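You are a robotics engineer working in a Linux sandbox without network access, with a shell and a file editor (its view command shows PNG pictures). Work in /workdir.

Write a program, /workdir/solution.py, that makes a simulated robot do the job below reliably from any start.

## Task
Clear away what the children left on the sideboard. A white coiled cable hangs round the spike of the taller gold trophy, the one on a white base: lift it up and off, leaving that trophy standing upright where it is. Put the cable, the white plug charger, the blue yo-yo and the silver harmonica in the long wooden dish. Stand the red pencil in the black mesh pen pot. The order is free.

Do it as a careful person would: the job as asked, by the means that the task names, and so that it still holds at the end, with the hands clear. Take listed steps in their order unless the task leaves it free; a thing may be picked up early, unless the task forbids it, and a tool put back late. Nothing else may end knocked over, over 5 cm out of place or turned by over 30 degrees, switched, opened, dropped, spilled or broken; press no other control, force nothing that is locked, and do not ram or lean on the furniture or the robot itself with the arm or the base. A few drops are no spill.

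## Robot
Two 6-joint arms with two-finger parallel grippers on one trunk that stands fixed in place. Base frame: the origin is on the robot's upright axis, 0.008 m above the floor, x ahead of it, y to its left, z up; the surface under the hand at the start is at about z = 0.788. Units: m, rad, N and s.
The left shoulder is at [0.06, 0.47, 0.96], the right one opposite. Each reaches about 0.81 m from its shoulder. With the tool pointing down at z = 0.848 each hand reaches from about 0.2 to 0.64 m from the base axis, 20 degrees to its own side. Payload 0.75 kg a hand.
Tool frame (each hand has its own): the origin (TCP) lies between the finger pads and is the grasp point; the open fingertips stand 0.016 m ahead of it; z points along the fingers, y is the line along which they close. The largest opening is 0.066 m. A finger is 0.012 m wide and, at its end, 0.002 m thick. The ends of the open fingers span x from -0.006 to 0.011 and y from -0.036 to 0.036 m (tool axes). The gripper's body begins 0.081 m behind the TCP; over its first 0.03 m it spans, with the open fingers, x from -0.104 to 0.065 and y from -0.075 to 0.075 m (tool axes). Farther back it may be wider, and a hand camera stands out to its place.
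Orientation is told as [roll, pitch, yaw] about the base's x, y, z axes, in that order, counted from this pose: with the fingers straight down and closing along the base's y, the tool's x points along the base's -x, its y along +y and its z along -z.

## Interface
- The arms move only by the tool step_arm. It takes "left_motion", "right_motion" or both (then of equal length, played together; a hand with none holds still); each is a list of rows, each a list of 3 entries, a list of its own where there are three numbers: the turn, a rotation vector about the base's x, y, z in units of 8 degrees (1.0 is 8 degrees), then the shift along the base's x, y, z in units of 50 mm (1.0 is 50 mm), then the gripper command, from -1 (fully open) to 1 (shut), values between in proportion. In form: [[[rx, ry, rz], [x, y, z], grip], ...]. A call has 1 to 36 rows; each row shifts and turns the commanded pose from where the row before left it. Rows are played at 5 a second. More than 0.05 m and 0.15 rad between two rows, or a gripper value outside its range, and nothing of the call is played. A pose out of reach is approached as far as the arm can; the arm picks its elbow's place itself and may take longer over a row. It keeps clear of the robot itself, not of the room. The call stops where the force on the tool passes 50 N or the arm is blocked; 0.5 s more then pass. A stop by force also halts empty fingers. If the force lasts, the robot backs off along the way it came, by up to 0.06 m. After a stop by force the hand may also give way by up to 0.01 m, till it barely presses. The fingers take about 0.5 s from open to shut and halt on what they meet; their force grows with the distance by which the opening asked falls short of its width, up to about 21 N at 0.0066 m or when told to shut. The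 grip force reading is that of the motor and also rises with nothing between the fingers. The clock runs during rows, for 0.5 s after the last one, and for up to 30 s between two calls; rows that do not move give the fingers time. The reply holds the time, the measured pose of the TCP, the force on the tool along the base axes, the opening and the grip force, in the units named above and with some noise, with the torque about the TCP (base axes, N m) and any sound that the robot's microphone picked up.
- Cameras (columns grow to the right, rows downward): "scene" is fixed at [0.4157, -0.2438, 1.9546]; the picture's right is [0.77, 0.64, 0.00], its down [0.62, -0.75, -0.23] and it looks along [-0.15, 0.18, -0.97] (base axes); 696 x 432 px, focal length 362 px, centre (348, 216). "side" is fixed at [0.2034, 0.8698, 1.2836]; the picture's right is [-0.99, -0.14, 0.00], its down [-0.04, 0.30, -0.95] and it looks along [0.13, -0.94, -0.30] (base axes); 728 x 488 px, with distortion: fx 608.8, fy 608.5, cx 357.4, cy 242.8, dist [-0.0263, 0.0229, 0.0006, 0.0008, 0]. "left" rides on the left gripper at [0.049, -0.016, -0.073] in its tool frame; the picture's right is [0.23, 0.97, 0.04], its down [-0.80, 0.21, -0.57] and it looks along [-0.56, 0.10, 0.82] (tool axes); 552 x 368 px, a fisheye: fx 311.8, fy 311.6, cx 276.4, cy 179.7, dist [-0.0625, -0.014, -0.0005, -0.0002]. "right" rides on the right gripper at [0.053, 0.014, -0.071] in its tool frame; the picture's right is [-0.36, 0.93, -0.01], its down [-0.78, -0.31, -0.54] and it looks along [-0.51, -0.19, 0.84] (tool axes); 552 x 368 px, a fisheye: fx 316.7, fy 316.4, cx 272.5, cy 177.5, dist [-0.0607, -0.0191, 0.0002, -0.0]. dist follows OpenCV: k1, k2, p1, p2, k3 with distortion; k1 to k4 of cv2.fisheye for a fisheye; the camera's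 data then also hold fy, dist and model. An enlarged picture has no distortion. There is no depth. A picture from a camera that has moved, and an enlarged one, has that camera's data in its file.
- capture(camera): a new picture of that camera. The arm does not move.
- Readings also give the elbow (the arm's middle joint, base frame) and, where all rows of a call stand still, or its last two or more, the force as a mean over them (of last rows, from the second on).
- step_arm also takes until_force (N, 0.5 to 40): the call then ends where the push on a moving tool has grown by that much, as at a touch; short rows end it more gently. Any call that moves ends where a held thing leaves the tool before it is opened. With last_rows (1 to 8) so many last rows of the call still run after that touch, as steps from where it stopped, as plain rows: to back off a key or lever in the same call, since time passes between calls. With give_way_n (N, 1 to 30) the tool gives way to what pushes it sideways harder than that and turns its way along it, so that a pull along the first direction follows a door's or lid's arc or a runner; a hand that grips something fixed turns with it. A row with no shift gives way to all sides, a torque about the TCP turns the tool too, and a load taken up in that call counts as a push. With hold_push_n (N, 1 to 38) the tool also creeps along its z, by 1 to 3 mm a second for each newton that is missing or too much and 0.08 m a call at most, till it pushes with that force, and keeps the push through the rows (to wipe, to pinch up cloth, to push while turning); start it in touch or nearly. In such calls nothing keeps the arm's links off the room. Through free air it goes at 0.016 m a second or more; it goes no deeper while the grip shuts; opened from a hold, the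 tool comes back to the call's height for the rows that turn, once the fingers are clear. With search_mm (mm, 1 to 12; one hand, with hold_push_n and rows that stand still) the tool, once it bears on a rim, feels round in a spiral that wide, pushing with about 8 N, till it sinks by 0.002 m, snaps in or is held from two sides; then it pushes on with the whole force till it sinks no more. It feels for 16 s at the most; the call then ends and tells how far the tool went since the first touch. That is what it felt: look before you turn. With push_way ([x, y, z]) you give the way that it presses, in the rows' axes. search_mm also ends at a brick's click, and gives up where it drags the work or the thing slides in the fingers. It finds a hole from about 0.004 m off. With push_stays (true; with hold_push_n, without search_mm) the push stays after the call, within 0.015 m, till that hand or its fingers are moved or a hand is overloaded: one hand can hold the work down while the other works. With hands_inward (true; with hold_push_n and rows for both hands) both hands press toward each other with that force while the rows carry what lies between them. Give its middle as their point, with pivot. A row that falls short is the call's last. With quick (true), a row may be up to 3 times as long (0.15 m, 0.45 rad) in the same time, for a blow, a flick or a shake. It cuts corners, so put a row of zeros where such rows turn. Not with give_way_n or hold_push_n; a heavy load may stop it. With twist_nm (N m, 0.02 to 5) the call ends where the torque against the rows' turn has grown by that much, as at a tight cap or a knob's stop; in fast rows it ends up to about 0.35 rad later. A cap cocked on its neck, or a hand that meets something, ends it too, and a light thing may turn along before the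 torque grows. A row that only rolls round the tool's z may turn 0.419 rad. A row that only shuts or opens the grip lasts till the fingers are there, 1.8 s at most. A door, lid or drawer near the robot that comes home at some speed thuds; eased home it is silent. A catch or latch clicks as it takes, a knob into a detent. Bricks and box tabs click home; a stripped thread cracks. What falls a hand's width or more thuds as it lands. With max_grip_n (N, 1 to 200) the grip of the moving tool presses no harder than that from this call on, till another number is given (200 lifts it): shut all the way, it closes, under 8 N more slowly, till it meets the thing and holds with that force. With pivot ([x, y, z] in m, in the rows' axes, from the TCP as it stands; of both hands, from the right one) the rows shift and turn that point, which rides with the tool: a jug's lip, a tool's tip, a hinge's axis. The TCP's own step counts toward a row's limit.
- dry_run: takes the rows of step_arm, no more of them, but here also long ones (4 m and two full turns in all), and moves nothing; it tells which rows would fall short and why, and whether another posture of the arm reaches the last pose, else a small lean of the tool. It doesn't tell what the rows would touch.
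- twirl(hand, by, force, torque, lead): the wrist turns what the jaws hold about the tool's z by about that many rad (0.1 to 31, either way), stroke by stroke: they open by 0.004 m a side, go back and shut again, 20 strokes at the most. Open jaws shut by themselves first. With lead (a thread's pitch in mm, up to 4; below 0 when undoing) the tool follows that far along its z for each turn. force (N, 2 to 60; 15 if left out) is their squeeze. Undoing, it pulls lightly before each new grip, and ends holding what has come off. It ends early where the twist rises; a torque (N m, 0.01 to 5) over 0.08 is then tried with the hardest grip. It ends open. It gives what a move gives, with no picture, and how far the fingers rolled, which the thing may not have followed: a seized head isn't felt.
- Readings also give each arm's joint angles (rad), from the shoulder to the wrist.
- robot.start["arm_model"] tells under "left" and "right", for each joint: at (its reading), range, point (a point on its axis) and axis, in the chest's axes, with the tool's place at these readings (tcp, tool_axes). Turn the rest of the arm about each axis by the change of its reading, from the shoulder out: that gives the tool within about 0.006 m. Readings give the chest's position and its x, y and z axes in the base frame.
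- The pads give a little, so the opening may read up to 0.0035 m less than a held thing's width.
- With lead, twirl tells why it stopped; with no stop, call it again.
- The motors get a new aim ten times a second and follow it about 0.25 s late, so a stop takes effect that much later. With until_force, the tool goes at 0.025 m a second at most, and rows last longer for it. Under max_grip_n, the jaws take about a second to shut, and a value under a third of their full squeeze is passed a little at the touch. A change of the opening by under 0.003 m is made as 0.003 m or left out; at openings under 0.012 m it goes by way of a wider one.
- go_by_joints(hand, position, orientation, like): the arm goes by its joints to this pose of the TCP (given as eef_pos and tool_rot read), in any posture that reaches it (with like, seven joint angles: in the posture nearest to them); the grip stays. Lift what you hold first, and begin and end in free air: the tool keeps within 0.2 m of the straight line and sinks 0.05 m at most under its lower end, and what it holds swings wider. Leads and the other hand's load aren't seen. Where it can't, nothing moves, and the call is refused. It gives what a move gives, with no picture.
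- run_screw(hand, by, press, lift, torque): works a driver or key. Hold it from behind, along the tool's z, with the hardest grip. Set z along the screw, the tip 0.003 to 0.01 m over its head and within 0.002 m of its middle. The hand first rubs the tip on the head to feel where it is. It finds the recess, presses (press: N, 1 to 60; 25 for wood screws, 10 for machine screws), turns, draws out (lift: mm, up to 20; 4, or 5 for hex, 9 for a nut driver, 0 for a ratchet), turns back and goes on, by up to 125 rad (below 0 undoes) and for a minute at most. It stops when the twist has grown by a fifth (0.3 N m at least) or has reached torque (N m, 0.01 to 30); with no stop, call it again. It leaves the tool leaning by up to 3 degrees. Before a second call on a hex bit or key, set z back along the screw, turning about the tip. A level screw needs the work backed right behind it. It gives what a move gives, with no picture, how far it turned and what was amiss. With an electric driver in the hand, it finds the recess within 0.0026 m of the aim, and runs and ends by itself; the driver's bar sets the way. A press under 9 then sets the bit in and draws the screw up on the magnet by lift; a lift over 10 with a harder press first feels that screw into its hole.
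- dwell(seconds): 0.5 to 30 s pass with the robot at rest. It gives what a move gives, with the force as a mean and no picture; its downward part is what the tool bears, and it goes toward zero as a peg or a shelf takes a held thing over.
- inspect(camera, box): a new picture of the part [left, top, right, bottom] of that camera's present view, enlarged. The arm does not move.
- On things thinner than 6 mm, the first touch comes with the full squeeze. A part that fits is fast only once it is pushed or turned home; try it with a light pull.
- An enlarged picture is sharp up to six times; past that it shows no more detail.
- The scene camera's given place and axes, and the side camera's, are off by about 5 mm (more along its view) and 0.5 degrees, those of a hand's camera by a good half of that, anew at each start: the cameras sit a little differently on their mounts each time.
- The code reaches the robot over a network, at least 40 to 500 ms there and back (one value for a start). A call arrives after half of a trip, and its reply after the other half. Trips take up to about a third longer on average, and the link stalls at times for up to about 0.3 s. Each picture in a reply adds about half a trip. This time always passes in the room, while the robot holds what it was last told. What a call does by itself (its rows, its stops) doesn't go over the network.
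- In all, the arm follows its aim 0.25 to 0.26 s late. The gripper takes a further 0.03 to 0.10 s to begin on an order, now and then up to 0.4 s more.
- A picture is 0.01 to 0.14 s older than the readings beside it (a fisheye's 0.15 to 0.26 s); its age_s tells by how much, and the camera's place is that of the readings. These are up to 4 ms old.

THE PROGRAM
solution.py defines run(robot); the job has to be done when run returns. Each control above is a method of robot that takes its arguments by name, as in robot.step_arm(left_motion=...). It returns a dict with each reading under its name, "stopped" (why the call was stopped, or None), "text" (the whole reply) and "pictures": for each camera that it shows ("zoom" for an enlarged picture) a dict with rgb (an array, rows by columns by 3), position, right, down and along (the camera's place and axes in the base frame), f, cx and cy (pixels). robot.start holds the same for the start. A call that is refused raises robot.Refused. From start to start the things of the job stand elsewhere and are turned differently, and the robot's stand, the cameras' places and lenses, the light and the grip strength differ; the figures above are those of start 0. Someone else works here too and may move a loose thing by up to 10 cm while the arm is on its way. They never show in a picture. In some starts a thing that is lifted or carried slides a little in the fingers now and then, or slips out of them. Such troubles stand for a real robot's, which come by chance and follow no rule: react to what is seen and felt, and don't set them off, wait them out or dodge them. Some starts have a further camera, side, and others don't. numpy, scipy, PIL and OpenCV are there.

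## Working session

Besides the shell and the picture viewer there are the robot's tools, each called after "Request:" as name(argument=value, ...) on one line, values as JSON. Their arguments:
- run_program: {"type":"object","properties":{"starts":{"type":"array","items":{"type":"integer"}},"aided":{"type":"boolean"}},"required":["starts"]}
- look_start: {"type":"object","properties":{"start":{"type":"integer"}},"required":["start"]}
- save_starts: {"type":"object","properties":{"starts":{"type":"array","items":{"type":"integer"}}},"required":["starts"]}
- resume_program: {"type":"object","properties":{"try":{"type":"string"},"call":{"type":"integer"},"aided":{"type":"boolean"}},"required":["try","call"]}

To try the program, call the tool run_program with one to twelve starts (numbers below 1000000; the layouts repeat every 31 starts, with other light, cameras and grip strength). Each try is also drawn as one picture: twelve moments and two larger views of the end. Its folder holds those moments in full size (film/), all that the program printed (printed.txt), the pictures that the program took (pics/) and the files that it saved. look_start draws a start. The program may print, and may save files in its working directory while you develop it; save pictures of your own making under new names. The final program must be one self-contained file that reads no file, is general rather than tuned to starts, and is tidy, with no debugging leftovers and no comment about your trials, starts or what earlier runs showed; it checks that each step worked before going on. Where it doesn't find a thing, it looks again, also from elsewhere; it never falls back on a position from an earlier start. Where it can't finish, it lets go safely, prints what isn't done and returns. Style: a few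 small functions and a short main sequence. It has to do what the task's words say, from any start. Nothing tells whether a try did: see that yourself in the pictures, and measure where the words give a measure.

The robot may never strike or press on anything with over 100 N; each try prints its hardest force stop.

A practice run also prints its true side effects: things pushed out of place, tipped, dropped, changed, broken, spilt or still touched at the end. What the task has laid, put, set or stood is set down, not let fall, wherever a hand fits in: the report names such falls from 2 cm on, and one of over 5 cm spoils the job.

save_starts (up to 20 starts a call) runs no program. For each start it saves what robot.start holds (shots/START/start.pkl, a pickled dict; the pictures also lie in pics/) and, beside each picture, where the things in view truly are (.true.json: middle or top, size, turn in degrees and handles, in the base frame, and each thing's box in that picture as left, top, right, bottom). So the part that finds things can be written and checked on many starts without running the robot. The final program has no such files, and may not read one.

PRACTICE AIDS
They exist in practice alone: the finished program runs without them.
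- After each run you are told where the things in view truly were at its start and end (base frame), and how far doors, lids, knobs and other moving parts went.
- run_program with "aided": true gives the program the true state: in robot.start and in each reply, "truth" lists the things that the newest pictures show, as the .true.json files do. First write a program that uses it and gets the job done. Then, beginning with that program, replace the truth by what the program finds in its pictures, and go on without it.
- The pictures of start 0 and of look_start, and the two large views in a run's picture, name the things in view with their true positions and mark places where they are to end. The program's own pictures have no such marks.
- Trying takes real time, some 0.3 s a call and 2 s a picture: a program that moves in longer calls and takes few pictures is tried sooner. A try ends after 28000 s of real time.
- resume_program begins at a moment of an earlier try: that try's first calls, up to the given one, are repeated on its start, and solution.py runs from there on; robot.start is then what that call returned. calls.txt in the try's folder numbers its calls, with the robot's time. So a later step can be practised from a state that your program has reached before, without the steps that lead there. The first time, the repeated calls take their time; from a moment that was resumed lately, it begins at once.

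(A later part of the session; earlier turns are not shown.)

```bash
cd /workdir && ls && ls runs 2>/dev/null | tail -30; ls dev; cat dev/v32.py
```

```text
dev
pics
runs
shots
solution.py
src
start0
view
019_start135523
019_start139771
019_start93031
019_start97281
020_start122778
021_start144019
021_start148267
021_start152515
021_start156763
021_start161011
021_start165259
021_start169507
021_start177973
021_start211962
021_start248049
021_start282118
021_start310226
022_start177973
023_start173725
023_start182222
023_start186470
023_start190719
023_start194967
023_start199218
023_start203466
023_start207714
023_start216210
023_start220460
023_start403031
023_start434084
a.pkl
b.pkl
both.sh
build.sh
calib.py
calib2.py
camerr.py
camerr2.py
common.py
draw.py
e20.py
e21.py
e22.py
e23.py
e24.py
e25.py
e26.py
e27.py
e28.py
e29.py
e30.py
e31.py
e32.py
e33.py
e34.py
e35.py
e36.py
e37.py
e38.py
e39.py
e40.py
e41.py
e42.py
fails.py
final_v1.py
final_v2.py
final_v3.py
fric.py
fric2.py
fric3.py
indish.py
kin.py
logs.py
mkrooms.py
mont.py
o1.txt
o2.txt
ortho.py
probe_grip.py
shape.py
smoke.py
sol.py
src_v1
sub.py
summ.py
t1.py
t10.py
t11.py
t12.py
t13.py
t14.py
t2.py
t20.py
t21.py
t22.py
t23.py
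t24.py
t25.py
t26.py
t27.py
t28.py
t29.py
t3.py
t30.py
t31.py
t32.py
t33.py
t34.py
t35.py
t36.py
t37.py
t38.py
t39.py
t4.py
t40.py
t41.py
t42.py
t43.py
t44.py
t45.py
t46.py
t47.py
t48.py
t49.py
t5.py
t50.py
t51.py
t52.py
t53.py
t54.py
t55.py
t56.py
t57.py
t58.py
t59.py
t6.py
t60.py
t7.py
t8.py
t9.py
timeline.py
tr.py
track.py
v20.py
v23.py
v24.py
v25.py
v26.py
v27.py
v28.py
v29.py
v30.py
v31.py
v32.py
v33.py
vcable.py
vdish.py
vheld.py
vlift.py
vpen.py
why.py
# unaided runs: overhead pictures from pics/.  v32.py end PREFIX | v32.py all RUN...
import sys,glob,json,cv2,numpy as np,sol
def pic(f):
    p=json.load(open(f[:-3]+'json')); p['rgb']=cv2.imread(f); return p
def surveys(run):
    F=sorted(glob.glob(f'/workdir/runs/{run}/pics/*.png')); out=[]
    for i,f in enumerate(F):
        if f.endswith('scene.png'):
            j=i+1
            while j<len(F) and F[j].endswith('zoom.png'): j+=1
            if j>i+1: out.append(F[i:j])
    return out
def top(fs,label,k):
    o=sol.overhead_picture(pic(fs[0]),[pic(f) for f in fs[1:]],.795)['rgb'][190:760,270:1230]
    o=cv2.resize(o,None,fx=k,fy=k,interpolation=cv2.INTER_AREA); cv2.putText(o,label,(4,14),0,.5,(0,255,255),1); return o
def grid(ims,n):
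    ims=ims+[np.zeros_like(ims[0])]*(-len(ims)%n); return np.vstack([np.hstack(ims[i:i+n]) for i in range(0,len(ims),n)])
if sys.argv[1]=='end':
    R=sorted((p.split('/')[-1] for p in glob.glob(f'/workdir/runs/{sys.argv[2]}*')),key=lambda r:int(r[9:]))
    print({r[9:]:len(surveys(r))-2 for r in R})
    cv2.imwrite('../view/m1.png',grid([top(surveys(r)[-1],r,.62) for r in R],3))
else:
    cv2.imwrite('../view/m1.png',grid([top(s,r[9:]+' '+s[0].split('/')[-1][:3],.4) for r in sys.argv[2:] for s in surveys(r)[1:]],5))
```

```bash
cd /workdir && ls runs/023_start203466 runs/023_start203466/film && cat runs/023_start203466/printed.txt && wc -l runs/023_start203466/calls.txt && ls runs/023_start203466/pics | grep png | tr '\n' ' ' ; cd dev && python3 v32.py all 023_start203466
```

```text
runs/023_start203466:
calls.txt
film
film.png
pics
printed.txt
solution.py

runs/023_start203466/film:
00_0s.png
01_40s.png
02_87s.png
03_170s.png
04_238s.png
05_335s.png
06_447s.png
07_549s.png
08_635s.png
09_709s.png
10_827s.png
11_889s.png
Not done: the yo-yo is not in the dish.
410 runs/023_start203466/calls.txt
000_left.png 000_right.png 000_scene.png 000_side.png 007_scene.png 008_zoom.png 009_zoom.png 014_left.png 019_left.png 023_left.png 029_left.png 034_left.png 038_left.png 044_right.png 047_right.png 051_right.png 055_right.png 059_right.png 063_right.png 067_scene.png 068_zoom.png 069_zoom.png 074_left.png 078_left.png 082_left.png 088_left.png 114_scene.png 115_zoom.png 116_zoom.png 120_right.png 133_scene.png 135_right.png 145_scene.png 146_zoom.png 147_zoom.png 152_right.png 164_scene.png 165_zoom.png 166_zoom.png 169_left.png 173_left.png 176_left.png 182_right.png 185_right.png 190_right.png 193_scene.png 194_zoom.png 195_zoom.png 198_left.png 203_left.png 209_left.png 215_right.png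 219_right.png 222_right.png 224_scene.png 225_zoom.png 226_zoom.png 230_right.png 242_scene.png 244_right.png 252_scene.png 253_zoom.png 254_zoom.png 258_right.png 270_scene.png 272_right.png 281_scene.png 282_zoom.png 283_zoom.png 287_right.png 299_scene.png 301_right.png 302_scene.png 311_scene.png 312_zoom.png 313_zoom.png 317_left.png 321_left.png 324_left.png 329_right.png 332_right.png 336_right.png 340_scene.png 341_zoom.png 342_zoom.png 346_left.png 350_left.png 354_left.png 358_right.png 361_right.png 364_right.png 367_scene.png 368_zoom.png 369_zoom.png 373_left.png 376_left.png 380_left.png 384_right.png 388_right.png 391_right.png 393_scene.png 394_zoom.png 395_zoom.png 398_left.png 401_left.png 404_left.png 409_right.png 412_right.png 417_right.png 420_scene.png 421_zoom.png 422_zoom.png 427_left.png 431_left.png 434_left.png 439_right.png 443_right.png 446_right.png 448_scene.png 449_zoom.png 450_zoom.png 
```

```bash
cd /workdir && wc -l src/* && cat src/h_main.py
```

```text
   69 src/a_head.py
  131 src/b_shapes.py
  207 src/c_vision.py
  231 src/d_room.py
  257 src/e_arm.py
  132 src/f_calib.py
  217 src/g_plan.py
  159 src/h_main.py
   95 src/z_dev.py
 1498 total
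# ---------------------------------------------------------------- Doing the job

def study_trophy(room, arm):
    """Look at the trophy from several sides, to learn how high and how askew the coil hangs. True if it is seen."""
    cable, trophy = room.things["cable"], room.things["trophy"]
    close = look_at(room, arm, cable.origin + MM * loop(WHITE, 40, 40, 15, count=6)[:, :3], 3, 0.15, 0.26)
    views = [room.view.uncovered(), *close]
    cable.pose[3:5] = 0  # from above alone, a tilt can't be told from its opposite
    cable = fit(cable, views, shift=4 * MM, lift=7 * MM, tilt=0.4, tries=9000)
    room.things["cable"] = aim_plugs(cable, views, either_way_up=False)
    trophy.pose[6] = np.clip((cable.origin[2] - room.table) / CUP_HEIGHT, 0.94, 1.06)  # the coil rests on the cup
    room.things["trophy"] = fit(trophy, views, shift=8 * MM, yaw=0.6, scale=0, tries=2000)
    return any(contrast(cable.shape, cable.pose[None], view, 2.2 * MM)[0] > SEEN - 0.1 for view in close)


def look_for(room, arms, name):
    """Search with the hand cameras, above all where the thing is thought to be and where tall things may hide it."""
    points = room.table_points()[::40]
    points = points[abs(points[:, 1]) < 0.45]
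    hidden = points[room.view.look_up(room.view.hidden, points) > 0]
    supposed, views = [thing for thing in room.things.values() if thing.name == name], []
    for arm in arms:
        targets = [RANDOM.permutation(part)[:20] for part in (points, hidden)] + [each.origin for each in supposed] * 8
        views += look_at(room, arm, np.vstack(targets), 3, 0.22, 0.35)
        park(room, arm)
    room.recognise(name, views, supposed)


def is_in_place(room, move):
    """Look at the thing from close by and correct its place. False if it isn't where it was expected."""
    seen = fit(move.thing, [move.arm.look(room)], scale=0.005)
    shift = length(seen.origin - move.thing.origin) if seen.score > SEEN - 0.07 else np.inf
    if room.hangs(move.thing):  # from here the coil may be partly out of the picture; then the trophy tells
        return shift < 0.008 or room.still_there("trophy", move.arm)
    if shift > 0.014:
        room.missed(move.thing)
        return False
    move.thing = seen
    return True


def pick_up(room, move):
    """Grip the thing and lift it. True if the hand then holds it."""
    arm = move.arm
    arm.grip(WIDEST)
    if not travel(room, arm, arm.joints_for(*move.poses(room)[HOVER])) or not is_in_place(room, move):
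        return False
    poses, opening = move.poses(room), jaws(move.thing, SPARE, move.choice[HEADING])
    arm.grip(opening)
    if arm.slide(*poses[GRIPPED], stages=4, touching=True):
        arm.grip(0)
        if arm.holds and arm.width > 0.25 * move.thing.shape.width:
            arm.slide(*poses[FREED])
            arm.slide(*poses[LIFTED], stages=3 if room.hangs(move.thing) else 1)
            return arm.holds
    arm.grip(opening)
    arm.slide(*poses[HOVER])
    return False


def hangs_straight(room, move):
    """Whether the held pencil sits in the fingers as it was gripped. If it has swivelled, the move is corrected."""
    view, swivels = room.scene_view(False, move.arm), np.linspace(-0.9, 0.9, 37)
    grips, axes = hold_on(move.thing, *(move.choice[GRIP] + np.outer(swivels, np.arange(GRIP.stop) == LEAN)).T)
    shaft = vectors(np.linspace(-0.063, 0.063, 22), 0, 3.5 * MM)
    shafts = placed((shaft - grips[:, None]) @ axes, *move.arm.tool(move.arm.joints))
    red = np.argwhere(view.tints[RED][::2, ::2] > 0.75)[:, ::-1] * 2
    gaps = np.minimum(length(view.pixels(shafts)[:, :, None] - red), 25)
    unexplained = gaps.min(axis=1).sum(axis=1) / max((gaps.min(axis=(0, 1)) < 25).sum(), 30)
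    unseen = (gaps.min(axis=2, initial=25) * (1 - view.look_up(view.hidden, shafts))).mean(axis=1)
    swivel = swivels[np.argmin(unexplained + unseen + 3 * abs(swivels))]
    if abs(swivel) > 0.12:
        move.choice[LEAN] += swivel
    return abs(swivel) <= 0.12


def let_go(arm, place, axes):
    arm.grip(arm.width + SPARE)
    arm.slide(place, axes)


def leave(room, move):
    """Lower the held thing onto whatever is below it, and let go."""
    (place, axes), (name, corners) = move.arm.tool(move.arm.joints), move.load(room)
    places = place - np.arange(0, 0.5, 2 * MM)[:, None] * UP
    corners = placed(corners, places, axes)
    free = np.minimum(room.distance(corners, name), corners[..., 2] - room.table).min(axis=1) > 3 * MM
    move.arm.slide(places[free.argmin()], axes, stages=6, touching=True)
    let_go(move.arm, place, axes)


def set_down(room, move):
    """Carry the held thing to its place, lower it and let go. If the place is no longer good, choose anew."""
    arm = move.arm
    for attempt in range(5):
        poses = move.poses(room)
        arrived = travel(room, arm, arm.joints_for(*poses[ABOVE]), move.load(room))
        ready = arrived and (move.goal == "table" or room.still_there(move.goal, arm))
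        if ready and (move.goal != "pen pot" or hangs_straight(room, move)):
            arm.slide(*poses[SET_DOWN], stages=4, touching=True)
            if arm.holds and length(arm.place - poses[SET_DOWN][0]) < 0.015:
                let_go(arm, *poses[WITHDRAWN])
                room.things[move.thing.name] = move.result(room)
                return True
            arm.slide(*poses[ABOVE])
        if not arm.holds:
            return False
        move = attempt < 2 and best_move(room, [arm], move.thing, move) or plan(room, arm, move.thing, "table", move)
        if move.cost > WORKABLE:
            break
    leave(room, move)
    return False


def next_move(room, arms, name, setbacks):
    """Find the thing and its goal, from elsewhere if need be, and plan a move: a tighter one after setbacks."""
    for needed in (name, JOBS[name]):
        if needed not in room.things or needed == name and setbacks >= 2:
            look_for(room, arms, needed)
        if needed not in room.things:
            return None
    if room.hangs(room.things[name]) and not study_trophy(room, arms[0]):
        room.missed(room.things[name])
        return None
    return best_move(room, arms, room.things[name], limit=WORKABLE + 3 * setbacks)


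def carry_out(room, arms, move):
    """Make the move, with the other arm out of the way. True if the thing was set down."""
    for arm in arms:
        if arm is not move.arm:
            park(room, arm)
    done = pick_up(room, move) and set_down(room, move)
    if done and move.thing.name == "cable":
        room.may_hang = False
    return done


def clear_away(room, arms):
    """Move one thing at a time and see where it lies afterwards. A thing that gives trouble waits for the others."""
    setbacks = dict.fromkeys(JOBS, 0.0)
    while waiting := [name for name in JOBS if not room.is_done(name) and setbacks[name] < 8]:
        name = min(waiting, key=lambda each: setbacks[each] // 3)
        move = next_move(room, arms, name, setbacks[name])
        setbacks[name] += 0.3 if move and carry_out(room, arms, move) else 1
        for arm in arms:
            park(room, arm)
        room.survey()


def run(robot):
    room, arms = Room(robot), [Arm(robot, "left"), Arm(robot, "right")]
    for arm in arms:
        arm.fold()
    if any(calibrate(room, arms) for _ in range(3)):
        clear_away(room, arms)
    for name, goal in JOBS.items():
        if not room.is_done(name):
            print(f"Not done: the {name} is not in the {goal}.")
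```

View /workdir/view/m1.png

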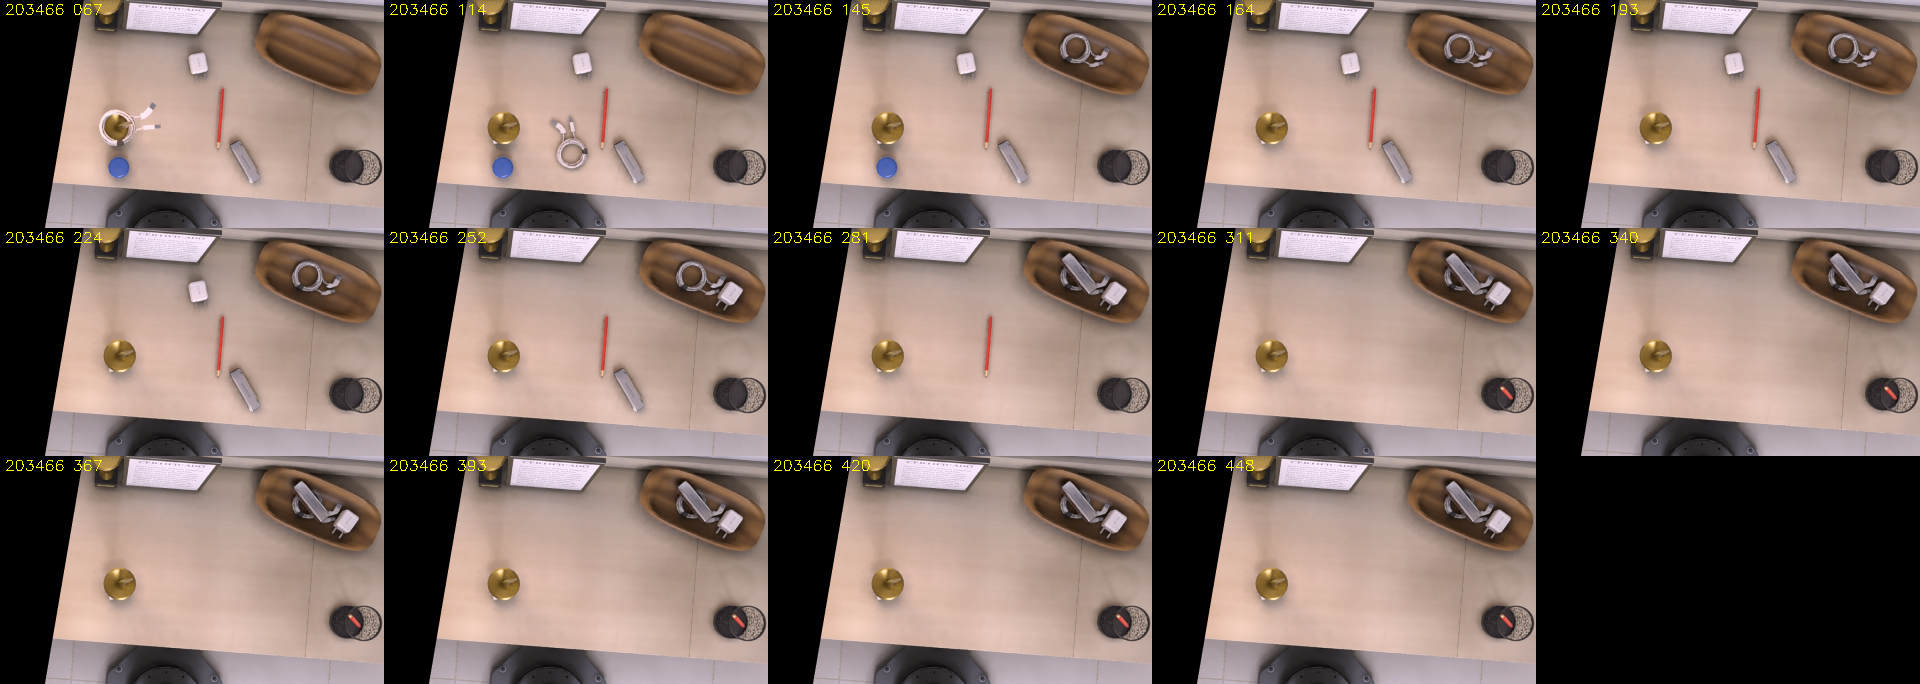

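View /workdir/runs/023_start203466/film.png

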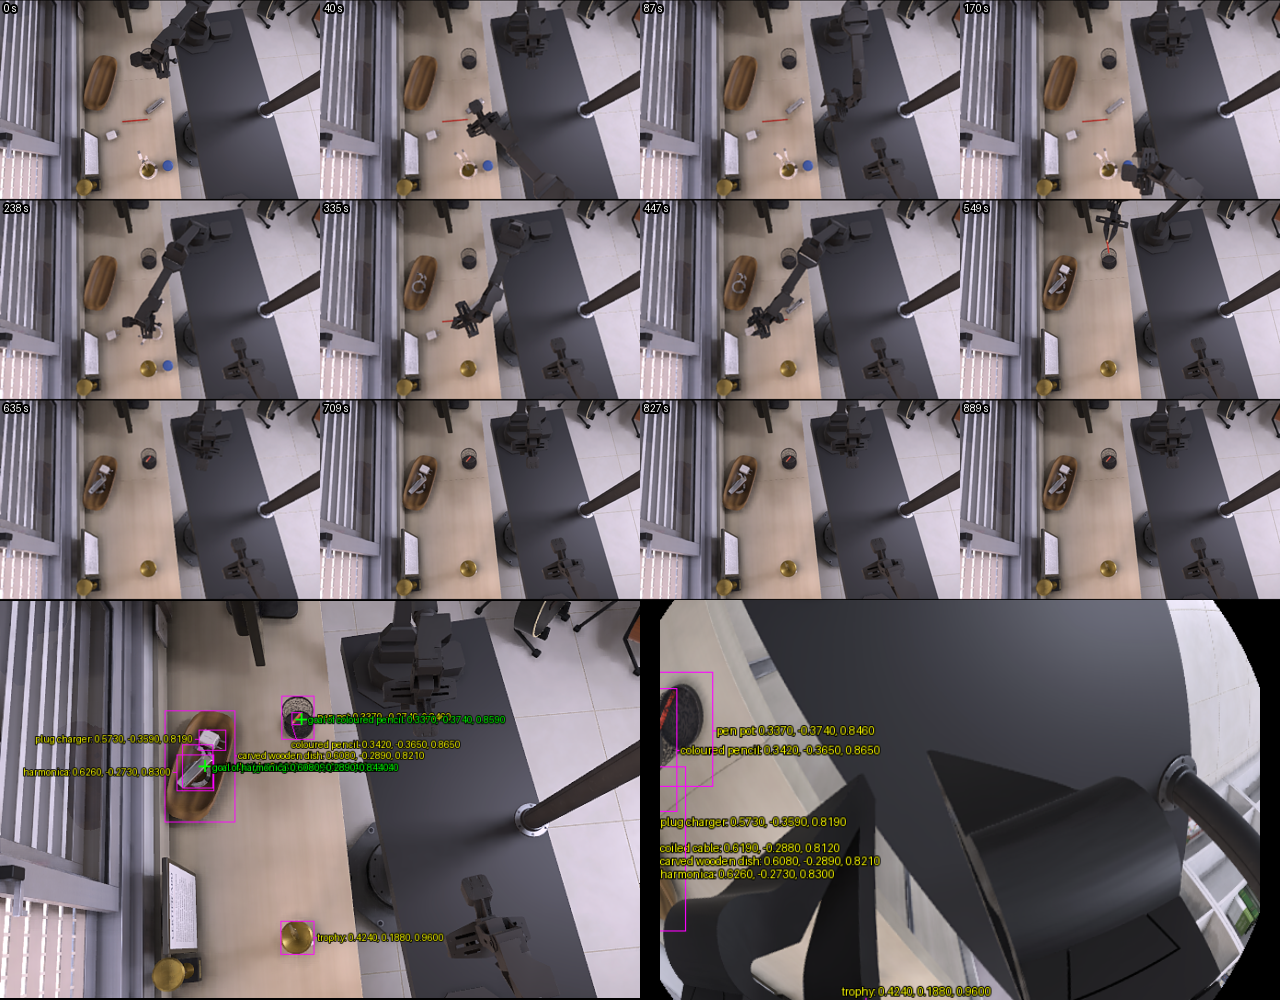

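```bash
cd /workdir && sed -n 128,152p runs/023_start203466/calls.txt | cut -c1-420
```

```text
128 288.0 s step_arm
129 289.0 s step_arm
130 289.9 s step_arm
131 290.9 s step_arm
132 291.9 s step_arm
133 293.1 s step_arm
134 294.2 s step_arm
135 296.6 s step_arm
136 298.6 s step_arm
137 302.0 s step_arm
138 302.1 s capture
139 302.2 s inspect
140 302.3 s inspect
141 310.3 s step_arm
142 311.3 s dwell
143 311.4 s capture
144 318.1 s step_arm
145 319.1 s dwell
146 319.2 s capture
147 322.6 s step_arm
148 323.7 s dwell
149 323.8 s capture
150 326.7 s step_arm
151 329.5 s step_arm
152 335.1 s step_arm
```

View /workdir/runs/023_start203466/pics/152_right.png

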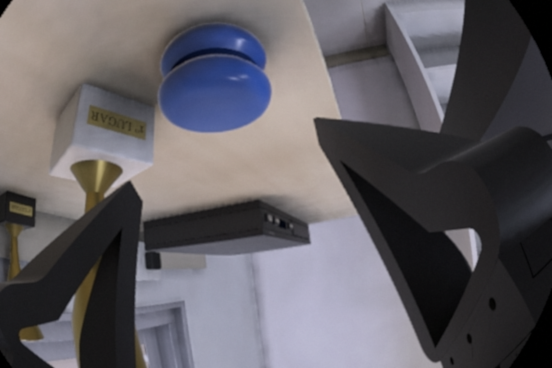

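```bash
cd /workdir && cat src/g_plan.py src/z_dev.py
```

```text
# ---------------------------------------------------------------- Planning a move

# A move is chosen as a row of numbers, each within plus or minus its limit. Its price is the cost of going that far.
LIMITS, PRICES = np.array([
    (7, 0), (1, 1), (1.05, 1), (0.3, 1.5), (1, 1),  # the grip: heading, where along, lean, cant, height
    (0.4, 0.5), (0.4, 0.5), (0.5, 0.3), (0.05, 1), (0.05, 1),  # the lift: three turns, shifts along x and y
    (1, 0), (1, 0), (1, 0), (0.25, 1), (0.25, 1), (7, 0),  # the new place: two coordinates, extra height, three turns
]).T
GRIP, LIFT, PUT = slice(0, 5), slice(5, 10), slice(10, 16)
HEADING, ALONG, LEAN, CANT, EXTRA_HEIGHT, YAW = 0, 1, 2, 3, 12, 15
HOVER, GRIPPED, FREED, LIFTED, ABOVE, SET_DOWN, WITHDRAWN = range(7)
FLOORS = {"table": 0.0, "dish": 0.009, "pen pot": 0.002}
SLOTS = {"cable": -0.01, "yo-yo": 0.08, "charger": -0.09, "harmonica": -0.01}  # places along the dish
THIN = {"pencil": (-1.5 * MM, 0.85, 0.4), "cable": (1.5 * MM, 0.75, 0.6)}  # the tips' height; shares of lean and cant
SPARE = 0.014  # by how much the jaws open wider than the thing
WORKABLE = 24  # the highest cost of a move that is made at once


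def jaws(thing, spare, heading):
    """The opening that leaves this much to spare round a thing. Only the charger may be taken from any side."""
    _, half_length, half_width, corner, *_ = thing.shape.blocks[0]
    askew = 2 * (corner + (half_length - corner) * abs(np.sin(heading)) + (half_width - corner) * abs(np.cos(heading)))
    return np.minimum(np.where(thing.name == "charger", askew, thing.shape.width) * thing.scale + spare, WIDEST)


def hold_on(thing, heading, along, lean, cant, height):
    """The TCP's place and axes for a grip, in the thing's own axes."""
    _, half_length, half_width, *_, top, _ = thing.shape.blocks[0] * thing.scale
    lowest, leaning, canting = THIN.get(thing.name, (4 * MM, 1, 1))
    if thing.name == "charger":  # by its ends it is taken above the pins
        lowest = np.where(abs(np.sin(heading)) > 0.8, thing.shape.blocks[1][5] * thing.scale + MM, lowest)
        along = along * excess(1 - 3 * abs(np.sin(heading)))
    elif thing.shape.attitudes is OBLONG:
        heading = np.pi * np.round(heading / np.pi)
    if thing.name == "cable":
        contact = turn("z", heading)[:, :, 1] * np.copysign(0.03 * thing.scale, along)[:, None] + UP * top / 2
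    else:
        contact = vectors(along * excess(half_length, half_width + 0.3 * excess(half_length, 0.03)), 0,
                          top / 2 + 0.25 * abs(height) * excess(top, 0.008 + excess(lowest, 4 * MM)))
    axes = turn("zxy", heading, cant * canting, np.pi - lean * leaning)
    ahead = axes[:, :, 2]
    corner = abs(axes[:, 2, 0]) * 5.5 * MM + abs(axes[:, 2, 1]) * jaws(thing, 0.008, heading) / 2
    depth = (top / 2 - lowest - corner)[:, None]  # how far below the contact the tips may go
    tips = contact + ahead * np.clip(depth / -ahead[:, 2:], 0, 0.018) + UP * excess(-depth)
    if thing.name == "cable":  # leaning fingers pinch the top of the coil, short of the tips
        tips += 7 * MM * ahead * [1, 1, 0]
    return tips - axes @ FINGERTIPS, axes


def lifted(room, thing, tilt_x, tilt_y, spin, x, y):
    """Two poses of the thing on its way up. The hanging cable is centred on the spike and raised past its tip."""
    if not room.hangs(thing):
        return [(thing.origin + vectors(x, y, z), turn("xyz", *share * np.array([tilt_x, tilt_y, spin])) @ thing.axes)
                for z, share in ((0.016, 0.15), (0.06, 0.7))]
    trophy = room.things["trophy"]
    over_tip = SPIKE_HEIGHT * trophy.scale + 0.022 + 0.035 * np.hypot(tilt_x, tilt_y)
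    return [(trophy.origin + UP * (CUP_HEIGHT * trophy.scale + 0.025), turn("xyz", *thing.pose[3:6] * [0.6, 0.6, 1])),
            (trophy.origin + UP * over_tip[:, None], turn("xyz", tilt_x, tilt_y, thing.pose[5] + spin))]


def laid(room, thing, goal, along, u, v, extra, tilt_x, tilt_y, yaw):
    """The thing's origin and axes when it is let go. In the pen pot the end that is held is up."""
    axes = turn("xyzy", tilt_x, tilt_y, yaw, np.copysign(np.pi / 2 * (goal == "pen pot"), -along))
    if goal == "table":
        y = 0.35 * v
        spot = vectors(room.edge[0] + room.edge[1] * y + 0.19 + 0.14 * u, y, room.table)
    else:
        reach = (0.11, 0.04) if goal == "dish" else (0.005, 0.005)
        spot = placed(vectors(u * reach[0], v * reach[1], 0), room.things[goal].origin, room.things[goal].axes)
    bottom = (axes[:, 2] @ np.vstack([*thing.hulls()]).T).min(axis=1)
    return spot + UP * (FLOORS[goal] + 3 * MM + 0.035 * excess(extra) - bottom)[:, None], axes


def waypoints(room, thing, goal, choices):
    """For each choice, the TCP's places and axes from HOVER to WITHDRAWN, and the thing's corners in tool axes."""
    hold, hold_axes = hold_on(thing, *choices[:, GRIP].T)
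    before, after = (thing.origin, thing.axes), laid(room, thing, goal, choices[:, ALONG], *choices[:, PUT].T)
    above = after[0] + UP * {"table": 0.04, "dish": 0.06, "pen pot": 0.115}[goal], after[1]
    poses = [before, before, *lifted(room, thing, *choices[:, LIFT].T), above, after, after]
    places = np.stack([origin + (axes @ hold[:, :, None])[:, :, 0] for origin, axes in poses], axis=1)
    tools = np.stack([axes @ hold_axes for _, axes in poses], axis=1)
    places[:, [HOVER, WITHDRAWN]] += 0.06 * unit(0.5 * UP - tools[..., 2][:, [HOVER, WITHDRAWN]])
    return places, tools, (np.vstack([*thing.hulls()]) - hold[:, None]) @ hold_axes


def grip_cost(thing, choices):
    """The cost of grips that tend to fail."""
    sine = np.sin(choices[:, HEADING])
    if thing.name == "cable":  # where the plugs leave the coil, a finger would land on their leads
        return 15 * excess(-sine * np.sign(choices[:, ALONG]), 0.6)
    if thing.name == "charger":  # held near its corners, or canted on its ends, it is squeezed out
        askew = np.interp(abs(sine), [0.1, 0.45, 0.6, 0.9, 0.985, 1], [0, 3, 40, 40, 5, 4])
        return askew + 220 * (sine * choices[:, CANT]) ** 2
    return 0


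def dish_cost(room, thing, corners, yaw):
    """The cost of places in the dish for being off the thing's slot, crosswise or near the rim."""
    dish = room.things["dish"]
    slot = dish.origin + dish.axes[:, 0] * np.sign(dish.axes[1, 0]) * dish.scale * SLOTS[thing.name]
    if thing.name == "harmonica" and room.is_done("cable"):  # the floor is full, so it goes on top of the coil
        slot = room.things["cable"].origin
    off_slot = length(((corners.min(axis=1) + corners.max(axis=1)) / 2 - slot)[:, :2])
    if thing.name == "cable":  # with its plugs to the left, the coil would crowd the charger
        off_slot += 0.04 * excess(np.sin(yaw))
    across = np.ptp(corners @ dish.axes[:, 1], axis=1)
    return 80 * off_slot + 300 * excess(across, 0.09) + 20 * excess(room.in_dish(corners).max(axis=1), 0.75)


def table_cost(room, thing, corners, yaw):
    """The cost of places on the sideboard for being near its edge, or unhandy for the right arm."""
    way = (corners.mean(axis=1) - SHOULDERS["right"])[:, :2]
    crosswise = np.sin(yaw - np.arctan2(way[:, 1], way[:, 0])) ** 2 * (thing.shape.attitudes is OBLONG)
    return 300 * excess(0.04 - room.depth(corners).min(axis=1)) + 25 * excess(length(way), 0.45) + 2 * crosswise


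def awkwardness(room, arm, thing, goal, choices, first):
    """The cost of moves, from the given waypoint on, for being out of reach, for a poor grip and for a poor place."""
    places, tools, corners = waypoints(room, thing, goal, choices)
    joints = arm.joints_for(places, tools)
    jumps = excess(abs(np.diff(joints, axis=1)), 0.9).sum(axis=2) * (np.arange(WITHDRAWN) != LIFTED)
    used = abs(choices / LIMITS) * (np.arange(len(LIMITS)) >= (0 if first == HOVER else PUT.start))
    cost = 1000 * np.hstack([strain(joints, 0.03)[:, first:], jumps[:, first:], excess(used, 1)]).sum(axis=1)
    cost += used ** 2 @ PRICES + grip_cost(thing, choices) * (first == HOVER)
    cost += (1 + tools[:, [HOVER, ABOVE], 2] @ arm.mount[1][:, 2]).sum(axis=1)  # the camera should look down
    cost += (excess(0.85 - joints[:, [GRIPPED, SET_DOWN], 2]) ** 2).sum(axis=1) / 0.09  # a straight arm is unsteady
    cost += (6 if thing.name == "harmonica" else 20) * excess(choices[:, EXTRA_HEIGHT])
    cost += 0.1 * abs(joints[:, ABOVE] - joints[:, LIFTED])[:, 3:].sum(axis=1)
    lying = placed(corners, places[:, SET_DOWN], tools[:, SET_DOWN])
    if goal == "dish":
        cost += dish_cost(room, thing, lying, choices[:, YAW])
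    if goal == "table":
        cost += table_cost(room, thing, lying, choices[:, YAW])
    return cost


def tightness(room, arm, thing, goal, choices, first):
    """The cost of moves, from the given waypoint on, for coming close to things."""
    places, tools, corners = waypoints(room, thing, goal, choices)
    stops = np.array([0, 0.5, 0.8, 1, 2, 2.4, 2.7, 3, 4, 4.4, 4.7, 5, 5.3, 6])  # at and between the waypoints
    spares = np.select([stops == HOVER, (stops > GRIPPED) & (stops < SET_DOWN)], [WIDEST, 0], SPARE)
    joints = excess(1 - abs(stops[:, None] - np.arange(7))) @ arm.joints_for(places, tools)
    gaps = arm.gaps(room, joints, jaws(thing, spares, choices[:, [HEADING]]), thing.name)
    fingers, body = gaps[..., :2 * len(FINGER)].min(axis=-1), gaps[..., 2 * len(FINGER):].min(axis=-1)
    carrying = joints[:, (stops >= FREED) & (stops <= SET_DOWN)]
    load = room.distance(placed(corners[:, None], *arm.tool(carrying)), thing.name).min(axis=2)
    rising, sinking = (half.min(axis=1) for half in np.hsplit(load, 2))
    cost = 10 * excess(1 - sinking / MM) + 2 * np.exp(-excess(sinking) / (3 * MM))
    if first == HOVER and not room.hangs(thing):
        cost += 3 * excess(1 - rising / 0.012)
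    if goal == "table":
        cost += 12 * excess(1 - load[:, -1] / 0.04) ** 2
    for part in [stops >= ABOVE] + [stops <= LIFTED] * (first == HOVER):
        for gap, least in ((fingers[:, part].min(axis=1) / MM, 1.5), (body[:, part].min(axis=1) / MM, 6)):
            cost += 3 * excess(least - gap) + 2 * np.exp(-excess(gap, least) / (2 * least))
    return cost


@dataclass
class Move:
    """How an arm is to take a thing and put it in or on the goal."""
    arm: Arm
    thing: Thing
    goal: str
    choice: np.ndarray
    cost: float

    def poses(self, room):
        places, tools, _ = waypoints(room, self.thing, self.goal, self.choice[None])
        return list(zip(places[0], tools[0]))

    def load(self, room):
        return self.thing.name, waypoints(room, self.thing, self.goal, self.choice[None])[2][0]

    def result(self, room):
        """The thing as it will lie."""
        if self.goal == "pen pot":
            return Thing("pencil", STANDING_PENCIL, room.things["pen pot"].pose)
        (x, y, _), = laid(room, self.thing, self.goal, *self.choice[np.r_[ALONG, PUT], None])[0]
        pose = np.array([x, y, room.table + FLOORS[self.goal], 0, 0, self.choice[YAW], self.thing.scale])
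        return replace(self.thing, pose=pose)


def plan(room, arm, thing, goal, held=None):
    """The best move that can be found. If the thing is already held by a move, its grip is kept."""
    def cost(choices):
        return sum(part(room, arm, thing, goal, choices, first) for part in (awkwardness, tightness))

    first = ABOVE if held else HOVER
    spread = np.array([0.5, 0.4, 0.3, 0.1, 0.4, 0.15, 0.15, 0.15, 0.012, 0.012, 0.25, 0.25, 0.2, 0.08, 0.08, 0.5])
    seeds = RANDOM.uniform(-1, 1, (24000, len(LIMITS))) * np.minimum(LIMITS, 6.3 * spread)
    if held:
        seeds[:, :PUT.start], spread[:PUT.start] = held.choice[:PUT.start], 0
    awkward = excess(awkwardness(room, arm, thing, goal, seeds, first), 12)
    seeds, rounds = seeds[np.argsort(awkward)[:500]], 35 if awkward.min() < 500 else 1
    for _ in range(3):
        choice, least = search(cost, seeds, spread, rounds, 20, 160, 0.15)
        if not 9 < least < 100:  # good enough, or hopeless
            break
        seeds = np.vstack([choice, RANDOM.permutation(seeds)[::2]])
    return Move(arm, thing, goal, choice, least)


def best_move(room, arms, thing, held=None, limit=WORKABLE):
    """A move that takes a thing to its goal or else to where the right arm can go on. None if there is none."""
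    def cheapest(goal):
        return min((plan(room, arm, thing, goal, held) for arm in arms), key=lambda move: move.cost)

    # The grip that takes the cable off the trophy is too flat for the dish, so it is laid aside and gripped anew.
    moves = [] if room.hangs(thing) else [cheapest(JOBS[thing.name])]
    detour = 6 if thing.origin[1] > 0 else 18
    if not moves or moves[0].cost > detour + 4:
        moves.append(cheapest("table"))
    return min((move for move in moves if move.cost < limit),
               key=lambda move: move.cost + detour * (move.goal == "table"), default=None)




# ================================================================ DEV ONLY
import pickle as _pickle, time as _time, traceback as _tb
np.set_printoptions(precision=1, suppress=True, linewidth=200)
_N={'dish':'carved wooden dish','pen pot':'pen pot','cable':'coiled cable','trophy':'trophy','yo-yo':'yo-yo','pencil':'coloured pencil','harmonica':'harmonica','charger':'plug charger'}
_TRUTH={}; _NOTES=[]; _STATE={'n':0,'t':0}
def _see(r):
    for o in r.get('truth') or []:
        _TRUTH['small trophy' if o['name']=='trophy' and o['size'][2]<.25 else o['name']]=o
def note(*a):
    _NOTES.append('[%d %.1f] '%(_STATE['n'],_STATE['t'])+' '.join(str(x) for x in a))
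class _Logged:
    def __init__(s,robot):
        s._r=robot; s.start=robot.start; s.Refused=robot.Refused; s.log=[('start',{},s._pack(robot.start))]; _see(robot.start)
    def _pack(s,r):
        r=dict(r)
        if r.get('pictures'):
            r['pictures']={k:dict(p,rgb=cv2.imencode('.png',p['rgb'],[cv2.IMWRITE_PNG_COMPRESSION,1])[1]) for k,p in r['pictures'].items()}
        return r
    def __getattr__(s,name):
        def call(**kw):
            r=getattr(s._r,name)(**kw); s.log.append((name,kw,s._pack(r))); _see(r)
            _STATE['n']+=1; _STATE['t']=r.get('t',_STATE['t'])
            if r.get('stopped') or 'reach' in r['text']: note('STOP',r.get('stopped'),[l for l in r['text'].split('\n') if 'reach' in l])
            return r
        return call
def report(room,arms):
    if not _TRUTH: return
    line='table %.1f'%((room.table-_TRUTH['carved wooden dish']['foot_top_z'][0])*1e3)
    for n,t in room.things.items():
        if _N[n] in _TRUTH:
            c=t.origin+t.axes[:,0]*{'pencil':.008,'charger':.007}.get(n,0)
            line+=' |%s %.2f %.0f %.0f'%(n[:3],t.score,*(c[:2]-_TRUTH[_N[n]]['centre'][:2])*1e3)
    print(line)
    for a in arms: print(a.side,np.degrees(a.errors[:6]),a.errors[6:12]*1e3,np.degrees(a.errors[12:]))
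def _trace(name,show):
    f=globals().get(name)
    if f is None: return
    def g(*a,**k):
        t0=_time.process_time(); r=f(*a,**k); note(name,show(r,*a,**k),'cpu %.1f'%(_time.process_time()-t0)); return r
    globals()[name]=g
_trace('route',lambda r,room,arm,*a,**k:(arm.side,None if r is None else len(r)))
_trace('adjust',lambda r,room,arms,seen,t:(len(seen),round(r*1e3,2)))
_trace('plan',lambda m,*a,**k:'%s %s %s %.1f'%(m.arm.side,m.thing.name,m.goal,m.cost))
for _n in('pick_up','set_down','look_for','study_trophy','calibrate','hangs_straight'): _trace(_n,lambda r,*a,**k:r)
_SNAP=[]; _ARMS=[]
def _th(t): return (t.name,-1 if t.shape is STANDING_PENCIL else SHAPES[t.name].index(t.shape),t.pose.copy(),t.score)
def _snap(tag,room,**k):
    _SNAP.append(dict(tag=tag,n=_STATE['n'],errors=room.errors.copy(),edge=room.edge.copy(),things=[_th(t) for t in room.things.values()],arms=[a.errors.copy() for a in _ARMS],flags=(room.may_hang,0),clutter=np.packbits(room.clutter<0),**k))
def _method(cls,name,after):
    f=getattr(cls,name)
    def g(s,*a,**k):
        r=f(s,*a,**k); after(r,s,*a,**k); return r
    setattr(cls,name,g)
def _state(room):
    line=''
    for n in SHAPES:
        t=room.things.get(n)
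        if t is None: line+=' |%s NONE'%n; continue
        line+=' |%s%s %.2f'%(n[:4],'*' if n in JOBS and room.is_done(n) else '',t.score)
        if _N[n] in _TRUTH: line+=' %.0f %.0f'%tuple(((t.origin+t.axes[:,0]*{'pencil':.008,'charger':.007}.get(n,0))[:2]-_TRUTH[_N[n]]['centre'][:2])*1e3)
    return line
_method(Arm,'__init__',lambda r,s,*a:_ARMS.append(s))
_method(Room,'survey',lambda r,s:(note('SURVEY',_state(s)),_snap('survey',s)))
_method(Room,'still_there',lambda r,s,n,a:(note('still_there',n,r),_snap('still',s)))
_method(Room,'missed',lambda r,s,t:note('MISSED',t.name))
_method(Arm,'slide',lambda r,s,p,R,**k:note('  slide',r,(s.place-p)*1e3,np.array(s.reply[s.side+'_wrist_force']),'w %.1f'%(s.width*1e3)))
_method(Arm,'grip',lambda r,s,o:note('  grip %.1f -> %.1f'%(o*1e3,s.width*1e3)))
_co=carry_out; _SUM=[]
def carry_out(room,arms,move):
    t=move.thing; note('MOVE',move.arm.side,t.name,move.goal,'%.1f'%move.cost,np.round(move.choice,2).tolist())
    _snap('move',room,move=(move.arm.side,_th(t),move.goal,move.choice.copy(),move.cost))
    r=_co(room,arms,move); note('END',r,'hover fix',(move.thing.origin-t.origin)*1e3,'%.2f'%move.thing.score); _snap('end',room,seen=_th(move.thing))
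    _SUM.append('%s:%s>%s%s'%(move.arm.side[0],t.name[:3],move.goal[:3],'' if r else ' FAIL')); return r
_pu=pick_up
def pick_up(room,move):
    r=_pu(room,move)
    if r and room.hangs(move.thing):
        move.arm.look(room); c=_TRUTH.get('coiled cable'); t=_TRUTH.get('trophy')
        if c and t: note('LIFTED centre over tip',(np.array(c['centre'])-[*t['centre'][:2],t['foot_top_z'][1]])*1e3)
    return r
_nm=next_move; _CNT=[0]
def next_move(room,arms,name,k):
    _CNT[0]+=1
    if _CNT[0]>13: raise Exception('dev cap')
    m=_nm(room,arms,name,k)
    if not m: _SUM.append('NOPLAN:'+name[:3]); _snap('noplan',room,name=name)
    return m
_run=run
def run(robot):
    rb=_Logged(robot)
    try: _run(rb)
    except Exception: print(_tb.format_exc()[-500:])
    print(' '.join(_SUM)); _pickle.dump(_SNAP,open('snap.pkl','wb')); _pickle.dump(rb.log,open('log.pkl','wb')); open('notes.txt','w').write('\n'.join(_NOTES)+'\n')
```

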